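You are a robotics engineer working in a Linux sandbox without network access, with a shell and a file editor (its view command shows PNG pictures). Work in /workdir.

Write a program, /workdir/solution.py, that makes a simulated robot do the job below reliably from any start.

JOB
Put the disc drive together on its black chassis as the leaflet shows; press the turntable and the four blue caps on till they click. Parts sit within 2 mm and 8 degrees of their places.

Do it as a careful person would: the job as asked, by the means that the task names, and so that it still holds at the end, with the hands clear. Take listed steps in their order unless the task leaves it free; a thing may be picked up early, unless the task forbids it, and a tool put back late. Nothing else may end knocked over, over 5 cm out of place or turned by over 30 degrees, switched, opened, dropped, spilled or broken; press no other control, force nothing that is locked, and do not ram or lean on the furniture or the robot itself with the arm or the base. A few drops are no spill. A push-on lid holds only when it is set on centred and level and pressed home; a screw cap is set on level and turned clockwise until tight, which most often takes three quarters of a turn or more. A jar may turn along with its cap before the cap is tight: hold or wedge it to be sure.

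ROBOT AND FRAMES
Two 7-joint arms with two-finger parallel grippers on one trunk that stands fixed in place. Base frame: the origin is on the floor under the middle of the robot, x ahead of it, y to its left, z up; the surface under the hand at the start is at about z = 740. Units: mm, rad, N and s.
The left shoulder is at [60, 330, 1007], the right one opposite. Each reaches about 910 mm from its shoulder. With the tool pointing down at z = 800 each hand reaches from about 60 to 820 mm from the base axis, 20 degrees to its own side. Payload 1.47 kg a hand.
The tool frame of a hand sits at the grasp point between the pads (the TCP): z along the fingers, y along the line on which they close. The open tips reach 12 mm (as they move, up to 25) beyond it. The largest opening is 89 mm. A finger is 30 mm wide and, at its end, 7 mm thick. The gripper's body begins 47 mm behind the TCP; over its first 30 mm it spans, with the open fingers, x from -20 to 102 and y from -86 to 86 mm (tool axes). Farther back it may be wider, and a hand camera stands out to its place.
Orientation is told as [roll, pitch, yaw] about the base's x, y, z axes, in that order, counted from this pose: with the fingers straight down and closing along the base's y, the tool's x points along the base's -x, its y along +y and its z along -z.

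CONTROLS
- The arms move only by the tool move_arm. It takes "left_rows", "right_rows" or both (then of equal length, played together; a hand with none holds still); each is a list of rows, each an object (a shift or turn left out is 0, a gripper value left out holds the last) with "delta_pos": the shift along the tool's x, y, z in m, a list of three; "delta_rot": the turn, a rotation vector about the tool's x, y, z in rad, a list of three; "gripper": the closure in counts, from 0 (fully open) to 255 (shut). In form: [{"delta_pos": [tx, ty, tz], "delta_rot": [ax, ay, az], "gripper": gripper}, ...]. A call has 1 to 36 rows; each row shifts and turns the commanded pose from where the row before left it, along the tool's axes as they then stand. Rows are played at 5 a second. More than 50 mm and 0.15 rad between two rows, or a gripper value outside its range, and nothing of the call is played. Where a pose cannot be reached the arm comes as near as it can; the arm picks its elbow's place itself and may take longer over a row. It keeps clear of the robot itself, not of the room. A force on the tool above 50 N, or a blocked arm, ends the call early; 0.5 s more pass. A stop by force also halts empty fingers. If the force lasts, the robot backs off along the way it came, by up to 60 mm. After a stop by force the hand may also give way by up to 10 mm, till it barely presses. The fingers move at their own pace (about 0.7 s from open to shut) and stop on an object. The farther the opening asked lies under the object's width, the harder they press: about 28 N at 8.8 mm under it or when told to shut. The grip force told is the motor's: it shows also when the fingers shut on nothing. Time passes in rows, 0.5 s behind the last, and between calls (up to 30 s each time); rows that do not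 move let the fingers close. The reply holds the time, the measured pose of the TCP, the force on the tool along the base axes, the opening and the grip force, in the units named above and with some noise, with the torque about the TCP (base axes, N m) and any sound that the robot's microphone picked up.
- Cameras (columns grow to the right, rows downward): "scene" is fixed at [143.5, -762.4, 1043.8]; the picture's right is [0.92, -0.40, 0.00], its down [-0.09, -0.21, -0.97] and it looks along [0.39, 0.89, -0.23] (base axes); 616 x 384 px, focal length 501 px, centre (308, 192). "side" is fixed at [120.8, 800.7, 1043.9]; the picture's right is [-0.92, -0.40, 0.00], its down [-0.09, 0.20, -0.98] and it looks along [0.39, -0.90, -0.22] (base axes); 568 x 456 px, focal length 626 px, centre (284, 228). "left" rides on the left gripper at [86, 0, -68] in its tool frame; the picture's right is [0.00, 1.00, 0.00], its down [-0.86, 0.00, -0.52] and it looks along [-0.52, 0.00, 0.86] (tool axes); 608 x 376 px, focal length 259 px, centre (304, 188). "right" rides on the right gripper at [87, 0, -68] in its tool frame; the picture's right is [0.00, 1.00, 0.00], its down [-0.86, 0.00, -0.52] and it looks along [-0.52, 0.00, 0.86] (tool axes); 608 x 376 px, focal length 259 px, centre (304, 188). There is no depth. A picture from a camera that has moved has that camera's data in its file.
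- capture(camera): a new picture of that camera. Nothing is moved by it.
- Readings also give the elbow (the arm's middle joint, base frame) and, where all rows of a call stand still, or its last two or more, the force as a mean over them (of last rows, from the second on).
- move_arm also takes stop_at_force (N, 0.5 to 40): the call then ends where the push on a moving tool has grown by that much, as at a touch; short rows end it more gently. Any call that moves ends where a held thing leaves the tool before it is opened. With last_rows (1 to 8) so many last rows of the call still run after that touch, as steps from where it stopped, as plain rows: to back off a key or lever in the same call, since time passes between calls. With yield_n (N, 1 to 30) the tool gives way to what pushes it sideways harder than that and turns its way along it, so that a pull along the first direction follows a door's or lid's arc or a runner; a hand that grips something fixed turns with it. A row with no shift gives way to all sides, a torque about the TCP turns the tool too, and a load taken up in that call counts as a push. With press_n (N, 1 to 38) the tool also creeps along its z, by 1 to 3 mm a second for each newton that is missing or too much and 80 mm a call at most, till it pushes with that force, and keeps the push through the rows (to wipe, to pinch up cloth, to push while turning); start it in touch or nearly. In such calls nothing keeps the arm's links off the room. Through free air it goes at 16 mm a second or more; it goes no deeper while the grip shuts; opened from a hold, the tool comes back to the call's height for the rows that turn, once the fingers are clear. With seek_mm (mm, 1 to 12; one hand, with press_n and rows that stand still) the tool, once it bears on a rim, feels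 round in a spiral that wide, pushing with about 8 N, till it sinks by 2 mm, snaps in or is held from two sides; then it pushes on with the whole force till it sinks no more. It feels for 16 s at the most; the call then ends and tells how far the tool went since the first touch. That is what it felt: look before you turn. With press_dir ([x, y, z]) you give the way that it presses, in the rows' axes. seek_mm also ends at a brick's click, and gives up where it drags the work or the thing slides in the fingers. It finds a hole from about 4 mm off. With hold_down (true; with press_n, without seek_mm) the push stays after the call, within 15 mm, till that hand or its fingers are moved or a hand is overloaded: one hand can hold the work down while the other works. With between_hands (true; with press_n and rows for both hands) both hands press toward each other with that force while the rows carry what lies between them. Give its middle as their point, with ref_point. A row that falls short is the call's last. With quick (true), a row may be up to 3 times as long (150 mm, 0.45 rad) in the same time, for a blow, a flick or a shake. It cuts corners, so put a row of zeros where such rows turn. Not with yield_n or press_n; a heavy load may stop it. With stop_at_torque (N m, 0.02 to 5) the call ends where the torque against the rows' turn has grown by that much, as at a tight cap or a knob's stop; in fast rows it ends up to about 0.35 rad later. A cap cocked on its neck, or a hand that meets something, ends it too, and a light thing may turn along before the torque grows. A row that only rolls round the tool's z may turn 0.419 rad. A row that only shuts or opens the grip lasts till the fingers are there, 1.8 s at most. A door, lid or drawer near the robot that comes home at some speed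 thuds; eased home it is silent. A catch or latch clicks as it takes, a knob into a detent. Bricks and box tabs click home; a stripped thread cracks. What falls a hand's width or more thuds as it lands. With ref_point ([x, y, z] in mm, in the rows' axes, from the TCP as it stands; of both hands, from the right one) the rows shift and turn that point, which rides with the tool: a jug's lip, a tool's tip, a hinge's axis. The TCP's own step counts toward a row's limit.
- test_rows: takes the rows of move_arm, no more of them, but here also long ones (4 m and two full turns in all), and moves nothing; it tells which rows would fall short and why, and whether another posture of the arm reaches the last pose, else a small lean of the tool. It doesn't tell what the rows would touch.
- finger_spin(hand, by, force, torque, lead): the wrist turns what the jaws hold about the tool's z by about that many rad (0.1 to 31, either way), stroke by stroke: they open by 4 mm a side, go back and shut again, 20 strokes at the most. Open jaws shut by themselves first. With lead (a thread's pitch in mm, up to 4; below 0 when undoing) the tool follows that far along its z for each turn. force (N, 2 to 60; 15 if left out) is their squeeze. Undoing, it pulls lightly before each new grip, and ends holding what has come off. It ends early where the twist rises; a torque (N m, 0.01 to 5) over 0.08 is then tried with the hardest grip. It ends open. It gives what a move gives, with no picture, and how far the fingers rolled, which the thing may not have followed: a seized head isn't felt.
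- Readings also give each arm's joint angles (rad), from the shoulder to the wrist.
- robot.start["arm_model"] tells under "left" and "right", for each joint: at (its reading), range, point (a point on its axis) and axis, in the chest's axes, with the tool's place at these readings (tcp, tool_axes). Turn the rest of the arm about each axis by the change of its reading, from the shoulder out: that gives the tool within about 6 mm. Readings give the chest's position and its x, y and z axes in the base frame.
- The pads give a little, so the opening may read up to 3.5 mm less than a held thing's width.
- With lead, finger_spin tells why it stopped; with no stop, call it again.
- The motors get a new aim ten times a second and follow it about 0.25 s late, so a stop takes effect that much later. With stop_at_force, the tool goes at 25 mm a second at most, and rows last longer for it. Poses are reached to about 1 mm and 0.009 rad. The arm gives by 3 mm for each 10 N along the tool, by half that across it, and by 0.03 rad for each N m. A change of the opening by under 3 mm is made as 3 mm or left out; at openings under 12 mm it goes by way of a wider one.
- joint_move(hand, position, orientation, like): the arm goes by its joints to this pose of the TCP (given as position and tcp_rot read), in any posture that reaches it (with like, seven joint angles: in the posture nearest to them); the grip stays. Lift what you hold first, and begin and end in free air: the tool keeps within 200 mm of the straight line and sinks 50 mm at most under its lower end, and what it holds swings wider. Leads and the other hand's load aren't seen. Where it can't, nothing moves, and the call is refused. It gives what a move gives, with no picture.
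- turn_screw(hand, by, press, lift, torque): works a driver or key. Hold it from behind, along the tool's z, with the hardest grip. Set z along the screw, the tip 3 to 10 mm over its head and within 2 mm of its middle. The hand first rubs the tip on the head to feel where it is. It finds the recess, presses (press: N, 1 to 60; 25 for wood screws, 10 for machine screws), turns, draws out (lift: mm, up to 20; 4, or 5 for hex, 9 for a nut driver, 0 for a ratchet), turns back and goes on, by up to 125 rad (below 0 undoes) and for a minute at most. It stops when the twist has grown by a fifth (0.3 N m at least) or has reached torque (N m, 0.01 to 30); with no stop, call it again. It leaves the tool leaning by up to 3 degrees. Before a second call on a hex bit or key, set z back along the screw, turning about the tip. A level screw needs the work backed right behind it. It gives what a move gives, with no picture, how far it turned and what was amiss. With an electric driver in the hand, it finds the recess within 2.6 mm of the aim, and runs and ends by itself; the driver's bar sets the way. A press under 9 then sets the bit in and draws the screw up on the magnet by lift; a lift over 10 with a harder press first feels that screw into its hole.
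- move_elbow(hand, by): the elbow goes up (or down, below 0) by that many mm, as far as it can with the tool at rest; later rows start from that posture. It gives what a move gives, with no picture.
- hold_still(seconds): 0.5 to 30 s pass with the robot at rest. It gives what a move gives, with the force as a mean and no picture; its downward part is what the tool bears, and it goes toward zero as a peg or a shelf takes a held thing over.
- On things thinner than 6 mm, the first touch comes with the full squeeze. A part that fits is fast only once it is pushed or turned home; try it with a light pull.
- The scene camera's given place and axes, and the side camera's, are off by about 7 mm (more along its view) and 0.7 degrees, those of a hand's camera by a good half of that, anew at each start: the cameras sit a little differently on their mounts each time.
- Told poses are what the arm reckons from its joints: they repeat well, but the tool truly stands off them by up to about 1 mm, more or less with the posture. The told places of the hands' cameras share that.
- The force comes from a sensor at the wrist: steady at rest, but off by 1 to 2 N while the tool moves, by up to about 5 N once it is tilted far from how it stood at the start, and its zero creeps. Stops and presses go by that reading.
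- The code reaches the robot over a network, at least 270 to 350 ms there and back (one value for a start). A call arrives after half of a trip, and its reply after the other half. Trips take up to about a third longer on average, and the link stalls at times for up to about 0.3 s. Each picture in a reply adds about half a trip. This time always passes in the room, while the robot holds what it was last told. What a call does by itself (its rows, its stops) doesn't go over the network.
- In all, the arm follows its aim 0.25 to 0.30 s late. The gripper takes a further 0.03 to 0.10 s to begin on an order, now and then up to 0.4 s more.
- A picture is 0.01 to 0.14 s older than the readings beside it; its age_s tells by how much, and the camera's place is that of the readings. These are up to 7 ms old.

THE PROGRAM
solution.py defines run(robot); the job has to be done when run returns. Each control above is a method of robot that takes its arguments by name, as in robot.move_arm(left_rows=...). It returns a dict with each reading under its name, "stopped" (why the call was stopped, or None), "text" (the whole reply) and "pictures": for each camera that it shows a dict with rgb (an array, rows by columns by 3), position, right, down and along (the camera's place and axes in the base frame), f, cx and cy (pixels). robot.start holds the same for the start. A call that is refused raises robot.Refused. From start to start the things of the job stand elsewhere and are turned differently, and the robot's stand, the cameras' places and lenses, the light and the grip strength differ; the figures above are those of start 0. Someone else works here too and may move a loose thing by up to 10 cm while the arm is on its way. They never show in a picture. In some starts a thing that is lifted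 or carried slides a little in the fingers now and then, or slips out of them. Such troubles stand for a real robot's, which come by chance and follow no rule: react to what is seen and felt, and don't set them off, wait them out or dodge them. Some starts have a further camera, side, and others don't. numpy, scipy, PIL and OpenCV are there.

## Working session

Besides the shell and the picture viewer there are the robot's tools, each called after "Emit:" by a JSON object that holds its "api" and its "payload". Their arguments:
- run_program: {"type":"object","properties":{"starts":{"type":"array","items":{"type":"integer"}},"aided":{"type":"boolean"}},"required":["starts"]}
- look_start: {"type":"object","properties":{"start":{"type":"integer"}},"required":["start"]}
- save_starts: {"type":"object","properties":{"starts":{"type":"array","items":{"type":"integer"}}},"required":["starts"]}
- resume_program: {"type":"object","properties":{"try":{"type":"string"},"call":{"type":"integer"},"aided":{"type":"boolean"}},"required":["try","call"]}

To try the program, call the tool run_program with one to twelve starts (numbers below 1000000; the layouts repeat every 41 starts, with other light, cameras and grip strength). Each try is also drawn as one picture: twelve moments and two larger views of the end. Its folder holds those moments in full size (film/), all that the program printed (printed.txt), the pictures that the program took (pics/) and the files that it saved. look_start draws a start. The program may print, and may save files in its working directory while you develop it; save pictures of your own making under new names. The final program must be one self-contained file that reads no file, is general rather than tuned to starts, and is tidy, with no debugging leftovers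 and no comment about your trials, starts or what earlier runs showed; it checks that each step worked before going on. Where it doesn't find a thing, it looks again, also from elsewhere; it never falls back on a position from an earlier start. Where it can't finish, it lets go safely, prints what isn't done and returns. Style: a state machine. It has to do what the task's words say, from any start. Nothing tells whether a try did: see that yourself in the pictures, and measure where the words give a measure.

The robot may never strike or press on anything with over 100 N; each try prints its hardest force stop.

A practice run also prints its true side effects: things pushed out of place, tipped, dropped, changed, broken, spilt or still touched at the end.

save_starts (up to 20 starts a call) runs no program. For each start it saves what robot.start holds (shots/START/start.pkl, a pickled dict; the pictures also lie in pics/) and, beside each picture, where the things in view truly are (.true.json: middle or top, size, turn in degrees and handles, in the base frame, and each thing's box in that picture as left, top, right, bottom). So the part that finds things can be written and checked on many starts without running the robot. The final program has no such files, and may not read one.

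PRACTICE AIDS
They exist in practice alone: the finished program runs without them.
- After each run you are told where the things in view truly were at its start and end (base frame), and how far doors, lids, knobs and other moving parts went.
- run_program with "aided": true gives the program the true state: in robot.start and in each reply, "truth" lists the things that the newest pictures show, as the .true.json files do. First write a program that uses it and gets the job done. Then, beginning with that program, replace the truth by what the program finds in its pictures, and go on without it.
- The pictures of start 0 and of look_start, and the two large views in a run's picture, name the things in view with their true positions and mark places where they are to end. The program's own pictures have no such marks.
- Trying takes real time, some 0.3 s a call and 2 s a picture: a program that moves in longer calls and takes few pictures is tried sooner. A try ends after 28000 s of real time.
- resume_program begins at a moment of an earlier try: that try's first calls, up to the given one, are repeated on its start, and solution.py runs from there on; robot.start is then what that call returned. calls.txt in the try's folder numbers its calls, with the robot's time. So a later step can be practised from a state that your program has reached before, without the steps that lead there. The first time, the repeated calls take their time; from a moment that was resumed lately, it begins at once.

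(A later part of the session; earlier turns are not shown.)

Emit:
{"api": "run_program", "payload": {"starts": [411,412,414,415,417,418,420,422,423,424,425,427]}}

```text
start 411: the program ran to its end; ended at 1216 s after 796 calls; force stops 0; side effects: none; picture: runs/025_start411/film.png
truly, at the start (base frame, mm): rubber damper middle [496.0, 300.0, 754.0], turned -43.0 degrees; rubber damper middle [812.0, 24.0, 746.0], turned 145.0 degrees; rubber damper middle [605.0, 100.0, 754.0], turned -91.0 degrees; rubber damper middle [548.0, -33.0, 754.0], turned 30.0 degrees; steel deck middle [748.0, 265.0, 763.0], turned -53.0 degrees; spindle motor middle [677.0, -119.0, 760.0], turned 141.0 degrees; feed motor middle [564.0, -343.0, 757.0], turned -35.0 degrees; small gear middle [564.0, -84.0, 754.0], turned -118.0 degrees; large gear middle [472.0, -292.0, 746.0], turned 138.0 degrees; laser sled middle [618.0, -151.0, 756.0], turned 21.0 degrees; retaining cap middle [470.0, 191.0, 746.0], turned 179.0 degrees; retaining cap middle [495.0, -147.0, 754.0], turned -156.0 degrees; retaining cap middle [722.0, -180.0, 754.0], turned 7.0 degrees; retaining cap middle [624.0, -305.0, 754.0], turned 148.0 degrees; turntable middle [575.0, 17.0, 754.0], turned -113.0 degrees; green antistatic board middle [641.0, 0.0, 747.0], turned -90.0 degrees
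truly, at the end (base frame, mm): rubber damper middle [726.0, -54.0, 758.0], turned -55.0 degrees; rubber damper middle [644.0, -54.0, 758.0], turned 112.0 degrees; rubber damper middle [725.0, 56.0, 758.0], turned -82.0 degrees; rubber damper middle [644.0, 56.0, 758.0], turned 48.0 degrees; steel deck middle [685.0, 1.0, 774.0], turned -90.0 degrees; spindle motor middle [689.0, 35.0, 778.0], turned 152.0 degrees; feed motor middle [654.0, 29.0, 775.0], turned 9.0 degrees; small gear middle [652.0, 11.0, 779.0], turned -118.0 degrees; large gear middle [656.0, -12.0, 779.0], turned 172.0 degrees; laser sled middle [689.0, -21.0, 776.0], turned 90.0 degrees; retaining cap middle [726.0, -54.0, 772.0], turned 94.0 degrees; retaining cap middle [726.0, 56.0, 772.0], turned -123.0 degrees; retaining cap middle [644.0, 56.0, 772.0], turned 27.0 degrees; retaining cap middle [644.0, -54.0, 772.0], turned 173.0 degrees; turntable middle [689.0, 35.0, 788.0], turned -112.0 degrees; yellow duster middle [685.0, -565.0, 762.0], its own corners [[738.0, -509.0, 741.0], [783.0, -594.0, 743.0], [653.0, -532.0, 792.0], [633.0, -489.0, 741.0]], 20% lying open
Trying again: stopped in row 11 (right hand): the held thing left the tool; the commanded pose is now the measured one.
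The drive is assembled.

start 412: the program ran to its end; ended at 1318 s after 839 calls; force stops 0; side effects: none; picture: runs/025_start412/film.png
truly, at the start (base frame, mm): rubber damper middle [414.0, 174.0, 754.0], turned 170.0 degrees; rubber damper middle [322.0, 144.0, 747.0], turned 88.0 degrees; rubber damper middle [532.0, 306.0, 754.0], turned 69.0 degrees; rubber damper middle [377.0, -46.0, 754.0], turned 13.0 degrees; steel deck middle [582.0, 165.0, 764.0], turned -152.0 degrees; spindle motor middle [397.0, 9.0, 760.0], turned -6.0 degrees; feed motor middle [637.0, -311.0, 757.0], turned -141.0 degrees; small gear middle [342.0, -45.0, 754.0], turned -179.0 degrees; large gear middle [401.0, -364.0, 746.0], turned -160.0 degrees; laser sled middle [321.0, -256.0, 753.0], turned 104.0 degrees; retaining cap middle [406.0, -225.0, 754.0], turned 85.0 degrees; retaining cap middle [565.0, -121.0, 754.0], turned -99.0 degrees; retaining cap middle [324.0, 51.0, 747.0], turned -93.0 degrees; retaining cap middle [637.0, -168.0, 754.0], turned -117.0 degrees; turntable middle [426.0, -63.0, 754.0], turned 56.0 degrees; green antistatic board middle [491.0, 0.0, 747.0], turned -90.0 degrees
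truly, at the end (base frame, mm): rubber damper middle [495.0, 58.0, 758.0], turned 168.0 degrees; rubber damper middle [576.0, -53.0, 758.0], turned 151.0 degrees; rubber damper middle [495.0, -52.0, 758.0], turned 32.0 degrees; rubber damper middle [577.0, 58.0, 758.0], turned -16.0 degrees; steel deck middle [536.0, 3.0, 774.0], turned -90.0 degrees; spindle motor middle [540.0, 37.0, 778.0], turned -13.0 degrees; feed motor middle [506.0, 31.0, 775.0], turned -115.0 degrees; small gear middle [503.0, 14.0, 779.0], turned 171.0 degrees; large gear middle [507.0, -9.0, 779.0], turned -126.0 degrees; laser sled middle [541.0, -19.0, 776.0], turned 90.0 degrees; retaining cap middle [577.0, -52.0, 772.0], turned 97.0 degrees; retaining cap middle [495.0, 58.0, 772.0], turned -82.0 degrees; retaining cap middle [577.0, 58.0, 772.0], turned -112.0 degrees; retaining cap middle [495.0, -52.0, 772.0], turned -92.0 degrees; turntable middle [540.0, 37.0, 788.0], turned 61.0 degrees; yellow duster middle [535.0, -564.0, 762.0], its own corners [[588.0, -509.0, 741.0], [633.0, -594.0, 743.0], [503.0, -532.0, 792.0], [483.0, -489.0, 741.0]], 20% lying open
Trying again: the damper slid in the fingers.
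Trying again: the spindle motor is not where it was.
The drive is assembled.

start 414: the program ran to its end; ended at 1088 s after 715 calls; force stops 0; side effects: none; picture: runs/025_start414/film.png
truly, at the start (base frame, mm): rubber damper middle [580.0, 187.0, 754.0], turned -5.0 degrees; rubber damper middle [612.0, 223.0, 754.0], turned -177.0 degrees; rubber damper middle [559.0, 151.0, 754.0], turned -74.0 degrees; rubber damper middle [375.0, 101.0, 754.0], turned -13.0 degrees; steel deck middle [490.0, 319.0, 763.0], turned 87.0 degrees; spindle motor middle [624.0, 57.0, 760.0], turned 109.0 degrees; feed motor middle [411.0, -293.0, 757.0], turned -128.0 degrees; small gear middle [445.0, 179.0, 754.0], turned -30.0 degrees; large gear middle [366.0, 149.0, 754.0], turned -98.0 degrees; laser sled middle [639.0, -78.0, 756.0], turned -38.0 degrees; retaining cap middle [323.0, -214.0, 746.0], turned -23.0 degrees; retaining cap middle [654.0, -150.0, 746.0], turned -109.0 degrees; retaining cap middle [475.0, -102.0, 754.0], turned 12.0 degrees; retaining cap middle [437.0, 110.0, 754.0], turned -83.0 degrees; turntable middle [547.0, -209.0, 754.0], turned -26.0 degrees; green antistatic board middle [491.0, 50.0, 747.0], turned -90.0 degrees
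truly, at the end (base frame, mm): rubber damper middle [496.0, 110.0, 758.0], turned -25.0 degrees; rubber damper middle [496.0, 0.0, 758.0], turned 155.0 degrees; rubber damper middle [578.0, 109.0, 758.0], turned -25.0 degrees; rubber damper middle [577.0, -1.0, 758.0], turned -3.0 degrees; steel deck middle [537.0, 54.0, 774.0], turned -90.0 degrees; spindle motor middle [541.0, 88.0, 778.0], turned 108.0 degrees; feed motor middle [506.0, 82.0, 775.0], turned -97.0 degrees; small gear middle [504.0, 65.0, 779.0], turned -41.0 degrees; large gear middle [508.0, 42.0, 779.0], turned -102.0 degrees; laser sled middle [541.0, 33.0, 776.0], turned -90.0 degrees; retaining cap middle [578.0, -1.0, 772.0], turned 49.0 degrees; retaining cap middle [496.0, 0.0, 772.0], turned -154.0 degrees; retaining cap middle [578.0, 109.0, 772.0], turned 28.0 degrees; retaining cap middle [496.0, 110.0, 772.0], turned -94.0 degrees; turntable middle [541.0, 88.0, 788.0], turned -1.0 degrees; yellow duster middle [535.0, -514.0, 762.0], its own corners [[588.0, -459.0, 741.0], [633.0, -544.0, 743.0], [503.0, -482.0, 792.0], [483.0, -439.0, 741.0]], 20% lying open
The drive is assembled.

start 415: the program ran to its end; ended at 1209 s after 775 calls; force stops 0; side effects: none; picture: runs/025_start415/film.png
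truly, at the start (base frame, mm): rubber damper middle [357.0, 105.0, 754.0], turned -24.0 degrees; rubber damper middle [435.0, 114.0, 754.0], turned 120.0 degrees; rubber damper middle [321.0, 327.0, 746.0], turned 163.0 degrees; rubber damper middle [483.0, -127.0, 754.0], turned 77.0 degrees; steel deck middle [519.0, 323.0, 764.0], turned -60.0 degrees; spindle motor middle [430.0, -76.0, 760.0], turned -66.0 degrees; feed motor middle [584.0, -83.0, 757.0], turned 114.0 degrees; small gear middle [352.0, -287.0, 754.0], turned -104.0 degrees; large gear middle [582.0, 167.0, 754.0], turned -128.0 degrees; laser sled middle [396.0, 8.0, 756.0], turned 39.0 degrees; retaining cap middle [535.0, -294.0, 754.0], turned -143.0 degrees; retaining cap middle [406.0, -238.0, 754.0], turned 71.0 degrees; retaining cap middle [345.0, -33.0, 754.0], turned 5.0 degrees; retaining cap middle [366.0, -222.0, 754.0], turned -111.0 degrees; turntable middle [511.0, -240.0, 754.0], turned 158.0 degrees; green antistatic board middle [491.0, 50.0, 747.0], turned -90.0 degrees
truly, at the end (base frame, mm): rubber damper middle [575.0, 108.0, 758.0], turned -3.0 degrees; rubber damper middle [493.0, 108.0, 758.0], turned 129.0 degrees; rubber damper middle [576.0, -2.0, 758.0], turned 136.0 degrees; rubber damper middle [494.0, -1.0, 758.0], turned 84.0 degrees; steel deck middle [535.0, 53.0, 774.0], turned -90.0 degrees; spindle motor middle [539.0, 87.0, 778.0], turned -69.0 degrees; feed motor middle [504.0, 81.0, 775.0], turned 129.0 degrees; small gear middle [502.0, 64.0, 779.0], turned -68.0 degrees; large gear middle [506.0, 41.0, 779.0], turned -133.0 degrees; laser sled middle [539.0, 32.0, 776.0], turned 90.0 degrees; retaining cap middle [493.0, -2.0, 772.0], turned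 -109.0 degrees; retaining cap middle [575.0, 108.0, 772.0], turned 43.0 degrees; retaining cap middle [493.0, 108.0, 772.0], turned 16.0 degrees; retaining cap middle [575.0, -2.0, 772.0], turned -96.0 degrees; turntable middle [539.0, 87.0, 788.0], turned -164.0 degrees; yellow duster middle [535.0, -514.0, 762.0], its own corners [[588.0, -459.0, 741.0], [633.0, -544.0, 743.0], [503.0, -482.0, 792.0], [483.0, -439.0, 741.0]], 20% lying open
Trying again: the spindle motor is not where it was.
The drive is assembled.

start 417: the program ran to its end; ended at 1493 s after 901 calls; force stops 0; side effects: none; picture: runs/025_start417/film.png
truly, at the start (base frame, mm): rubber damper middle [388.0, 162.0, 754.0], turned -105.0 degrees; rubber damper middle [710.0, 36.0, 746.0], turned 166.0 degrees; rubber damper middle [579.0, -242.0, 754.0], turned 48.0 degrees; rubber damper middle [394.0, 213.0, 754.0], turned 27.0 degrees; steel deck middle [593.0, 152.0, 765.0], turned 91.0 degrees; spindle motor middle [372.0, -298.0, 752.0], turned 21.0 degrees; feed motor middle [502.0, -265.0, 757.0], turned -167.0 degrees; small gear middle [416.0, 9.0, 754.0], turned -112.0 degrees; large gear middle [463.0, -424.0, 754.0], turned 156.0 degrees; laser sled middle [488.0, -329.0, 756.0], turned 178.0 degrees; retaining cap middle [645.0, -214.0, 754.0], turned -35.0 degrees; retaining cap middle [447.0, -98.0, 754.0], turned 164.0 degrees; retaining cap middle [452.0, -179.0, 754.0], turned -147.0 degrees; retaining cap middle [596.0, -382.0, 754.0], turned 126.0 degrees; turntable middle [657.0, -282.0, 754.0], turned 21.0 degrees; drive chassis middle [581.0, -100.0, 761.0], turned -90.0 degrees
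truly, at the end (base frame, mm): rubber damper middle [545.0, -41.0, 758.0], turned -117.0 degrees; rubber damper middle [545.0, -151.0, 758.0], turned -132.0 degrees; rubber damper middle [628.0, -41.0, 758.0], turned 63.0 degrees; rubber damper middle [627.0, -152.0, 758.0], turned -13.0 degrees; steel deck middle [586.0, -96.0, 774.0], turned -90.0 degrees; spindle motor middle [590.0, -63.0, 778.0], turned 7.0 degrees; feed motor middle [555.0, -69.0, 775.0], turned -107.0 degrees; small gear middle [553.0, -85.0, 779.0], turned -125.0 degrees; large gear middle [557.0, -108.0, 779.0], turned -172.0 degrees; laser sled middle [590.0, -118.0, 776.0], turned -90.0 degrees; retaining cap middle [545.0, -151.0, 772.0], turned -33.0 degrees; retaining cap middle [627.0, -41.0, 772.0], turned 162.0 degrees; retaining cap middle [627.0, -151.0, 772.0], turned -160.0 degrees; retaining cap middle [545.0, -41.0, 772.0], turned 171.0 degrees; turntable middle [590.0, -63.0, 788.0], turned 49.0 degrees; yellow duster middle [585.0, -664.0, 762.0], its own corners [[638.0, -609.0, 741.0], [683.0, -694.0, 743.0], [553.0, -632.0, 792.0], [533.0, -589.0, 741.0]], 20% lying open
Trying again: the deck slid in the fingers.
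Trying again: stopped in row 6 (right hand): the held thing left the tool; the commanded pose is now the measured one.
Trying again: stopped in row 6 (right hand): the held thing left the tool; the commanded pose is now the measured one.
The drive is assembled.

start 418: the program ran to its end; ended at 1199 s after 795 calls; force stops 0; side effects: none; picture: runs/025_start418/film.png
truly, at the start (base frame, mm): rubber damper middle [527.0, 80.0, 754.0], turned -29.0 degrees; rubber damper middle [740.0, 243.0, 754.0], turned -43.0 degrees; rubber damper middle [483.0, 333.0, 754.0], turned 165.0 degrees; rubber damper middle [728.0, 90.0, 754.0], turned -179.0 degrees; steel deck middle [595.0, 278.0, 763.0], turned 39.0 degrees; spindle motor middle [469.0, 43.0, 760.0], turned -100.0 degrees; feed motor middle [766.0, -284.0, 748.0], turned 93.0 degrees; small gear middle [546.0, -117.0, 754.0], turned -12.0 degrees; large gear middle [422.0, -321.0, 746.0], turned -79.0 degrees; laser sled middle [639.0, -257.0, 756.0], turned -176.0 degrees; retaining cap middle [540.0, -55.0, 754.0], turned 57.0 degrees; retaining cap middle [490.0, -248.0, 754.0], turned -143.0 degrees; retaining cap middle [644.0, -321.0, 754.0], turned -45.0 degrees; retaining cap middle [718.0, -197.0, 754.0], turned -5.0 degrees; turntable middle [735.0, -46.0, 754.0], turned 24.0 degrees; green antistatic board middle [591.0, 0.0, 747.0], turned -90.0 degrees
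truly, at the end (base frame, mm): rubber damper middle [678.0, 56.0, 758.0], turned -15.0 degrees; rubber damper middle [596.0, 57.0, 758.0], turned 35.0 degrees; rubber damper middle [677.0, -54.0, 758.0], turned 147.0 degrees; rubber damper middle [595.0, -53.0, 758.0], turned 91.0 degrees; steel deck middle [636.0, 1.0, 774.0], turned -90.0 degrees; spindle motor middle [640.0, 35.0, 778.0], turned -87.0 degrees; feed motor middle [606.0, 29.0, 775.0], turned 158.0 degrees; small gear middle [603.0, 11.0, 779.0], turned -8.0 degrees; large gear middle [607.0, -11.0, 779.0], turned -61.0 degrees; laser sled middle [640.0, -21.0, 776.0], turned -90.0 degrees; retaining cap middle [677.0, -54.0, 772.0], turned 44.0 degrees; retaining cap middle [677.0, 56.0, 772.0], turned -115.0 degrees; retaining cap middle [595.0, -53.0, 772.0], turned -21.0 degrees; retaining cap middle [595.0, 57.0, 772.0], turned 24.0 degrees; turntable middle [640.0, 35.0, 788.0], turned 29.0 degrees; yellow duster middle [635.0, -565.0, 762.0], its own corners [[688.0, -509.0, 741.0], [733.0, -594.0, 743.0], [603.0, -532.0, 792.0], [583.0, -489.0, 741.0]], 20% lying open
Trying again: the cap is not where it was.
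The drive is assembled.

start 420: the program ran to its end; ended at 1263 s after 820 calls; force stops 0; side effects: none; picture: runs/025_start420/film.png
truly, at the start (base frame, mm): rubber damper middle [733.0, 87.0, 754.0], turned 13.0 degrees; rubber damper middle [535.0, -130.0, 754.0], turned 86.0 degrees; rubber damper middle [768.0, -83.0, 754.0], turned -154.0 degrees; rubber damper middle [490.0, -231.0, 754.0], turned -33.0 degrees; steel deck middle [684.0, 249.0, 762.0], turned 86.0 degrees; spindle motor middle [818.0, -216.0, 752.0], turned 92.0 degrees; feed motor middle [504.0, -299.0, 757.0], turned -2.0 degrees; small gear middle [582.0, -413.0, 746.0], turned 17.0 degrees; large gear middle [599.0, 59.0, 754.0], turned 25.0 degrees; laser sled middle [528.0, -228.0, 756.0], turned 3.0 degrees; retaining cap middle [549.0, -49.0, 754.0], turned 108.0 degrees; retaining cap middle [614.0, -279.0, 754.0], turned -24.0 degrees; retaining cap middle [601.0, -215.0, 754.0], turned -118.0 degrees; retaining cap middle [621.0, -173.0, 754.0], turned 149.0 degrees; turntable middle [800.0, -348.0, 752.0], turned 152.0 degrees; green antistatic board middle [641.0, -50.0, 747.0], turned -90.0 degrees
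truly, at the end (base frame, mm): rubber damper middle [644.0, -105.0, 758.0], turned 22.0 degrees; rubber damper middle [726.0, -104.0, 758.0], turned 87.0 degrees; rubber damper middle [643.0, 5.0, 758.0], turned -142.0 degrees; rubber damper middle [725.0, 6.0, 758.0], turned 7.0 degrees; steel deck middle [685.0, -50.0, 774.0], turned -90.0 degrees; spindle motor middle [688.0, -16.0, 778.0], turned 141.0 degrees; feed motor middle [653.0, -22.0, 775.0], turned 21.0 degrees; small gear middle [652.0, -39.0, 779.0], turned 38.0 degrees; large gear middle [656.0, -62.0, 779.0], turned 7.0 degrees; laser sled middle [688.0, -72.0, 776.0], turned 90.0 degrees; retaining cap middle [643.0, 5.0, 772.0], turned 111.0 degrees; retaining cap middle [725.0, 6.0, 772.0], turned -4.0 degrees; retaining cap middle [726.0, -104.0, 772.0], turned -123.0 degrees; retaining cap middle [644.0, -105.0, 772.0], turned 153.0 degrees; turntable middle [688.0, -16.0, 788.0], turned 169.0 degrees; yellow duster middle [685.0, -615.0, 762.0], its own corners [[738.0, -559.0, 741.0], [783.0, -644.0, 743.0], [653.0, -582.0, 792.0], [633.0, -539.0, 741.0]], 20% lying open
Trying again: stopped in row 5 (right hand): the held thing left the tool; the commanded pose is now the measured one.
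The drive is assembled.

start 422: the program ran to its end; ended at 1405 s after 879 calls; force stops 0; side effects: none; picture: runs/025_start422/film.png
truly, at the start (base frame, mm): rubber damper middle [470.0, 380.0, 754.0], turned 81.0 degrees; rubber damper middle [658.0, 243.0, 746.0], turned 149.0 degrees; rubber damper middle [350.0, -21.0, 754.0], turned -97.0 degrees; rubber damper middle [413.0, 18.0, 754.0], turned 70.0 degrees; steel deck middle [365.0, 419.0, 758.0], turned 15.0 degrees; spindle motor middle [410.0, 71.0, 760.0], turned -29.0 degrees; feed motor middle [662.0, 24.0, 748.0], turned 90.0 degrees; small gear middle [643.0, 111.0, 754.0], turned -68.0 degrees; large gear middle [631.0, -69.0, 754.0], turned 132.0 degrees; laser sled middle [343.0, 89.0, 756.0], turned -51.0 degrees; retaining cap middle [374.0, -210.0, 754.0], turned 65.0 degrees; retaining cap middle [480.0, 227.0, 754.0], turned 173.0 degrees; retaining cap middle [434.0, 155.0, 754.0], turned 35.0 degrees; retaining cap middle [659.0, -155.0, 746.0], turned 112.0 degrees; turntable middle [474.0, -177.0, 754.0], turned 81.0 degrees; green antistatic board middle [491.0, 100.0, 747.0], turned -90.0 degrees
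truly, at the end (base frame, mm): rubber damper middle [576.0, 44.0, 758.0], turned 50.0 degrees; rubber damper middle [495.0, 45.0, 758.0], turned -155.0 degrees; rubber damper middle [577.0, 154.0, 758.0], turned -60.0 degrees; rubber damper middle [495.0, 155.0, 758.0], turned 78.0 degrees; steel deck middle [536.0, 99.0, 774.0], turned -90.0 degrees; spindle motor middle [540.0, 133.0, 778.0], turned -19.0 degrees; feed motor middle [505.0, 127.0, 775.0], turned 67.0 degrees; small gear middle [503.0, 110.0, 779.0], turned -84.0 degrees; large gear middle [506.0, 87.0, 779.0], turned 142.0 degrees; laser sled middle [540.0, 76.0, 776.0], turned -90.0 degrees; retaining cap middle [495.0, 155.0, 772.0], turned 89.0 degrees; retaining cap middle [577.0, 154.0, 772.0], turned 176.0 degrees; retaining cap middle [576.0, 44.0, 772.0], turned 27.0 degrees; retaining cap middle [494.0, 45.0, 772.0], turned 126.0 degrees; turntable middle [540.0, 133.0, 788.0], turned 105.0 degrees; yellow duster middle [535.0, -464.0, 762.0], its own corners [[588.0, -409.0, 741.0], [633.0, -494.0, 743.0], [503.0, -432.0, 792.0], [483.0, -389.0, 741.0]], 20% lying open
Trying again: the deck did not come up.
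Trying again: the cap slid in the fingers.
Trying again: the cap slid in the fingers.
Trying again: the cap slid in the fingers.
The drive is assembled.

start 423: the program ran to its end; ended at 1160 s after 746 calls; force stops 0; side effects: none; picture: runs/025_start423/film.png
truly, at the start (base frame, mm): rubber damper middle [445.0, 321.0, 754.0], turned 113.0 degrees; rubber damper middle [507.0, 438.0, 754.0], turned 94.0 degrees; rubber damper middle [544.0, -2.0, 754.0], turned -10.0 degrees; rubber damper middle [501.0, 397.0, 754.0], turned 31.0 degrees; steel deck middle [601.0, 386.0, 763.0], turned -66.0 degrees; spindle motor middle [372.0, 25.0, 752.0], turned 36.0 degrees; feed motor middle [695.0, -97.0, 757.0], turned -70.0 degrees; small gear middle [666.0, -36.0, 754.0], turned -131.0 degrees; large gear middle [531.0, -240.0, 754.0], turned -120.0 degrees; laser sled middle [683.0, 17.0, 756.0], turned -53.0 degrees; retaining cap middle [644.0, 217.0, 754.0], turned 52.0 degrees; retaining cap middle [431.0, 91.0, 754.0], turned -109.0 degrees; retaining cap middle [376.0, 157.0, 746.0], turned 60.0 degrees; retaining cap middle [371.0, -245.0, 746.0], turned 155.0 degrees; turntable middle [410.0, -26.0, 754.0], turned -113.0 degrees; green antistatic board middle [541.0, 100.0, 747.0], turned -90.0 degrees
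truly, at the end (base frame, mm): rubber damper middle [625.0, 44.0, 758.0], turned 93.0 degrees; rubber damper middle [544.0, 155.0, 758.0], turned 36.0 degrees; rubber damper middle [543.0, 45.0, 758.0], turned 55.0 degrees; rubber damper middle [626.0, 154.0, 758.0], turned 7.0 degrees; steel deck middle [584.0, 99.0, 774.0], turned -90.0 degrees; spindle motor middle [588.0, 134.0, 778.0], turned 21.0 degrees; feed motor middle [554.0, 127.0, 775.0], turned -58.0 degrees; small gear middle [551.0, 110.0, 779.0], turned -135.0 degrees; large gear middle [555.0, 87.0, 779.0], turned -98.0 degrees; laser sled middle [588.0, 78.0, 776.0], turned 89.0 degrees; retaining cap middle [543.0, 155.0, 772.0], turned 41.0 degrees; retaining cap middle [625.0, 154.0, 772.0], turned -97.0 degrees; retaining cap middle [625.0, 44.0, 772.0], turned 117.0 degrees; retaining cap middle [543.0, 45.0, 772.0], turned 176.0 degrees; turntable middle [588.0, 134.0, 788.0], turned -117.0 degrees; yellow duster middle [585.0, -464.0, 762.0], its own corners [[638.0, -409.0, 741.0], [683.0, -494.0, 743.0], [553.0, -432.0, 792.0], [533.0, -389.0, 741.0]], 20% lying open
Trying again: the spindle motor is not where it was.
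The drive is assembled.

start 424: the program ran to its end; ended at 1342 s after 853 calls; force stops 0; side effects: none; picture: runs/025_start424/film.png
truly, at the start (base frame, mm): rubber damper middle [724.0, 38.0, 754.0], turned -66.0 degrees; rubber damper middle [422.0, 199.0, 746.0], turned -102.0 degrees; rubber damper middle [546.0, 342.0, 754.0], turned -179.0 degrees; rubber damper middle [722.0, 132.0, 754.0], turned -96.0 degrees; steel deck middle [689.0, 267.0, 764.0], turned 0.0 degrees; spindle motor middle [424.0, -48.0, 756.0], turned 117.0 degrees; feed motor middle [459.0, -112.0, 757.0], turned 36.0 degrees; small gear middle [482.0, 86.0, 754.0], turned -134.0 degrees; large gear middle [473.0, -57.0, 754.0], turned -103.0 degrees; laser sled middle [705.0, -211.0, 756.0], turned 9.0 degrees; retaining cap middle [733.0, -362.0, 746.0], turned 173.0 degrees; retaining cap middle [742.0, -252.0, 754.0], turned 89.0 degrees; retaining cap middle [544.0, -363.0, 746.0], turned 68.0 degrees; retaining cap middle [530.0, -311.0, 754.0], turned 61.0 degrees; turntable middle [505.0, -5.0, 754.0], turned 159.0 degrees; green antistatic board middle [591.0, 0.0, 747.0], turned -90.0 degrees
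truly, at the end (base frame, mm): rubber damper middle [677.0, 58.0, 758.0], turned -82.0 degrees; rubber damper middle [677.0, -52.0, 758.0], turned -140.0 degrees; rubber damper middle [595.0, -52.0, 758.0], turned 145.0 degrees; rubber damper middle [595.0, 58.0, 758.0], turned -107.0 degrees; steel deck middle [637.0, 3.0, 774.0], turned -90.0 degrees; spindle motor middle [640.0, 37.0, 778.0], turned 153.0 degrees; feed motor middle [605.0, 30.0, 775.0], turned 65.0 degrees; small gear middle [603.0, 13.0, 779.0], turned -147.0 degrees; large gear middle [607.0, -9.0, 779.0], turned -88.0 degrees; laser sled middle [640.0, -20.0, 776.0], turned 90.0 degrees; retaining cap middle [595.0, -52.0, 772.0], turned -161.0 degrees; retaining cap middle [595.0, 58.0, 772.0], turned 119.0 degrees; retaining cap middle [677.0, 58.0, 772.0], turned 136.0 degrees; retaining cap middle [677.0, -52.0, 772.0], turned 78.0 degrees; turntable middle [640.0, 37.0, 788.0], turned 162.0 degrees; yellow duster middle [635.0, -565.0, 762.0], its own corners [[688.0, -509.0, 741.0], [733.0, -594.0, 743.0], [603.0, -532.0, 792.0], [583.0, -489.0, 741.0]], 20% lying open
Trying again: stopped in row 6 (right hand): the held thing left the tool; the commanded pose is now the measured one.
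The drive is assembled.

start 425: the program ran to its end; ended at 1497 s after 953 calls; force stops 0; side effects: none; picture: runs/025_start425/film.png
truly, at the start (base frame, mm): rubber damper middle [473.0, 226.0, 746.0], turned -141.0 degrees; rubber damper middle [722.0, 153.0, 754.0], turned -82.0 degrees; rubber damper middle [573.0, 187.0, 754.0], turned -54.0 degrees; rubber damper middle [709.0, -82.0, 754.0], turned 24.0 degrees; steel deck middle [559.0, 358.0, 758.0], turned 115.0 degrees; spindle motor middle [578.0, 72.0, 760.0], turned -57.0 degrees; feed motor middle [604.0, -283.0, 757.0], turned 100.0 degrees; small gear middle [560.0, -135.0, 754.0], turned 108.0 degrees; large gear middle [808.0, 103.0, 746.0], turned 152.0 degrees; laser sled middle [527.0, -226.0, 756.0], turned 31.0 degrees; retaining cap middle [780.0, 35.0, 754.0], turned 172.0 degrees; retaining cap middle [744.0, -107.0, 754.0], turned 131.0 degrees; retaining cap middle [783.0, -83.0, 754.0], turned -17.0 degrees; retaining cap middle [596.0, -27.0, 754.0], turned -144.0 degrees; turntable middle [533.0, -298.0, 754.0], turned -101.0 degrees; green antistatic board middle [641.0, 50.0, 747.0], turned -90.0 degrees
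truly, at the end (base frame, mm): rubber damper middle [724.0, -5.0, 758.0], turned -31.0 degrees; rubber damper middle [643.0, 105.0, 758.0], turned 113.0 degrees; rubber damper middle [725.0, 105.0, 758.0], turned -58.0 degrees; rubber damper middle [642.0, -5.0, 758.0], turned -20.0 degrees; steel deck middle [684.0, 50.0, 774.0], turned -91.0 degrees; spindle motor middle [688.0, 84.0, 778.0], turned -78.0 degrees; feed motor middle [653.0, 78.0, 775.0], turned 78.0 degrees; small gear middle [651.0, 61.0, 779.0], turned 127.0 degrees; large gear middle [655.0, 39.0, 779.0], turned 127.0 degrees; laser sled middle [688.0, 27.0, 776.0], turned 90.0 degrees; retaining cap middle [725.0, 104.0, 772.0], turned 179.0 degrees; retaining cap middle [643.0, 105.0, 772.0], turned 87.0 degrees; retaining cap middle [643.0, -5.0, 772.0], turned 23.0 degrees; retaining cap middle [725.0, -6.0, 772.0], turned -178.0 degrees; turntable middle [688.0, 84.0, 788.0], turned -58.0 degrees; yellow duster middle [685.0, -515.0, 762.0], its own corners [[738.0, -459.0, 741.0], [783.0, -544.0, 743.0], [653.0, -482.0, 792.0], [633.0, -439.0, 741.0]], 20% lying open
Trying again: the damper slid in the fingers.
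Trying again: the damper slid in the fingers.
Trying again: the spindle motor slid in the fingers.
Trying again: stopped in row 8 (right hand): the held thing left the tool; the commanded pose is now the measured one.
Trying again: stopped in row 5 (right hand): the held thing left the tool; the commanded pose is now the measured one.
The drive is assembled.

start 427: the program ran to its end; ended at 1182 s after 794 calls; force stops 0; side effects: none; picture: runs/025_start427/film.png
truly, at the start (base frame, mm): rubber damper middle [531.0, 129.0, 754.0], turned -2.0 degrees; rubber damper middle [708.0, -28.0, 746.0], turned 134.0 degrees; rubber damper middle [373.0, -125.0, 747.0], turned 92.0 degrees; rubber damper middle [431.0, -88.0, 754.0], turned -40.0 degrees; steel deck middle [458.0, 335.0, 758.0], turned -120.0 degrees; spindle motor middle [598.0, -258.0, 760.0], turned 72.0 degrees; feed motor middle [544.0, -312.0, 757.0], turned -158.0 degrees; small gear middle [471.0, 146.0, 754.0], turned 98.0 degrees; large gear middle [390.0, -215.0, 754.0], turned 121.0 degrees; laser sled middle [411.0, -331.0, 756.0], turned -123.0 degrees; retaining cap middle [500.0, -178.0, 754.0], turned 48.0 degrees; retaining cap middle [465.0, -289.0, 754.0], turned -167.0 degrees; retaining cap middle [684.0, -93.0, 754.0], turned -107.0 degrees; retaining cap middle [672.0, -21.0, 754.0], turned -55.0 degrees; turntable middle [646.0, -341.0, 754.0], turned 132.0 degrees; yellow duster middle [585.0, -564.0, 762.0], its own corners [[638.0, -508.0, 741.0], [683.0, -594.0, 743.0], [553.0, -532.0, 792.0], [533.0, -489.0, 741.0]], 20% lying open
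truly, at the end (base frame, mm): rubber damper middle [623.0, -53.0, 758.0], turned -8.0 degrees; rubber damper middle [541.0, -53.0, 758.0], turned 172.0 degrees; rubber damper middle [623.0, 57.0, 758.0], turned 172.0 degrees; rubber damper middle [541.0, 57.0, 758.0], turned -34.0 degrees; steel deck middle [582.0, 2.0, 774.0], turned -90.0 degrees; spindle motor middle [586.0, 36.0, 778.0], turned 103.0 degrees; feed motor middle [551.0, 30.0, 775.0], turned -122.0 degrees; small gear middle [549.0, 12.0, 779.0], turned 96.0 degrees; large gear middle [553.0, -10.0, 779.0], turned 125.0 degrees; laser sled middle [587.0, -20.0, 776.0], turned -90.0 degrees; retaining cap middle [623.0, 57.0, 772.0], turned 59.0 degrees; retaining cap middle [623.0, -53.0, 772.0], turned -142.0 degrees; retaining cap middle [541.0, 57.0, 772.0], turned -93.0 degrees; retaining cap middle [541.0, -53.0, 772.0], turned -53.0 degrees; turntable middle [586.0, 36.0, 788.0], turned 169.0 degrees; yellow duster middle [585.0, -564.0, 762.0], its own corners [[638.0, -508.0, 741.0], [683.0, -594.0, 743.0], [553.0, -532.0, 792.0], [533.0, -489.0, 741.0]], 20% lying open
The drive is assembled.
```

View /workdir/runs/025_start425/film.png

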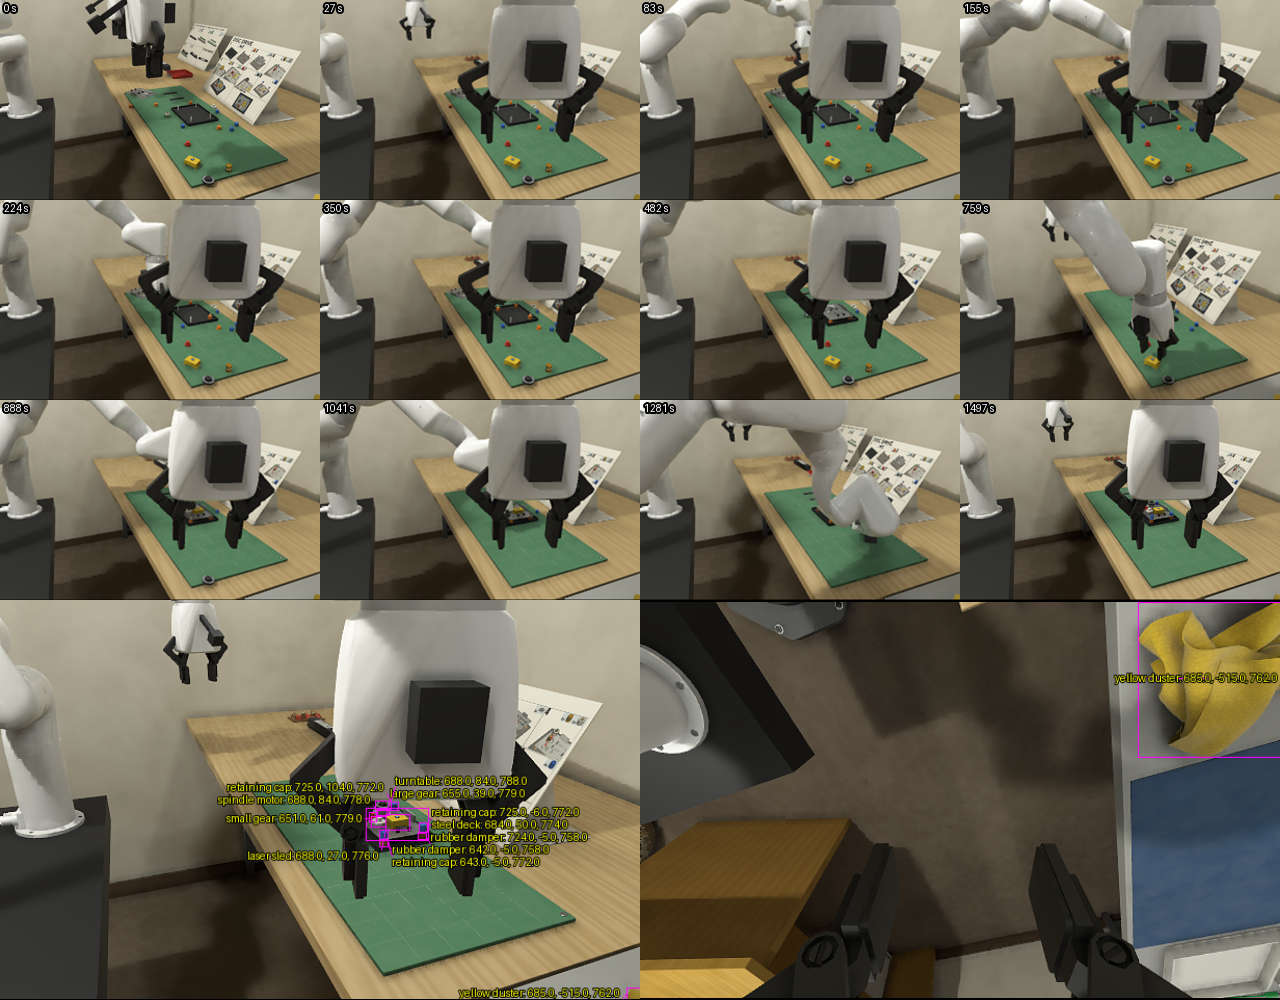

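```bash
cd /workdir; cp solution.py dev/final_v2.py
```

```text
(no output)
```

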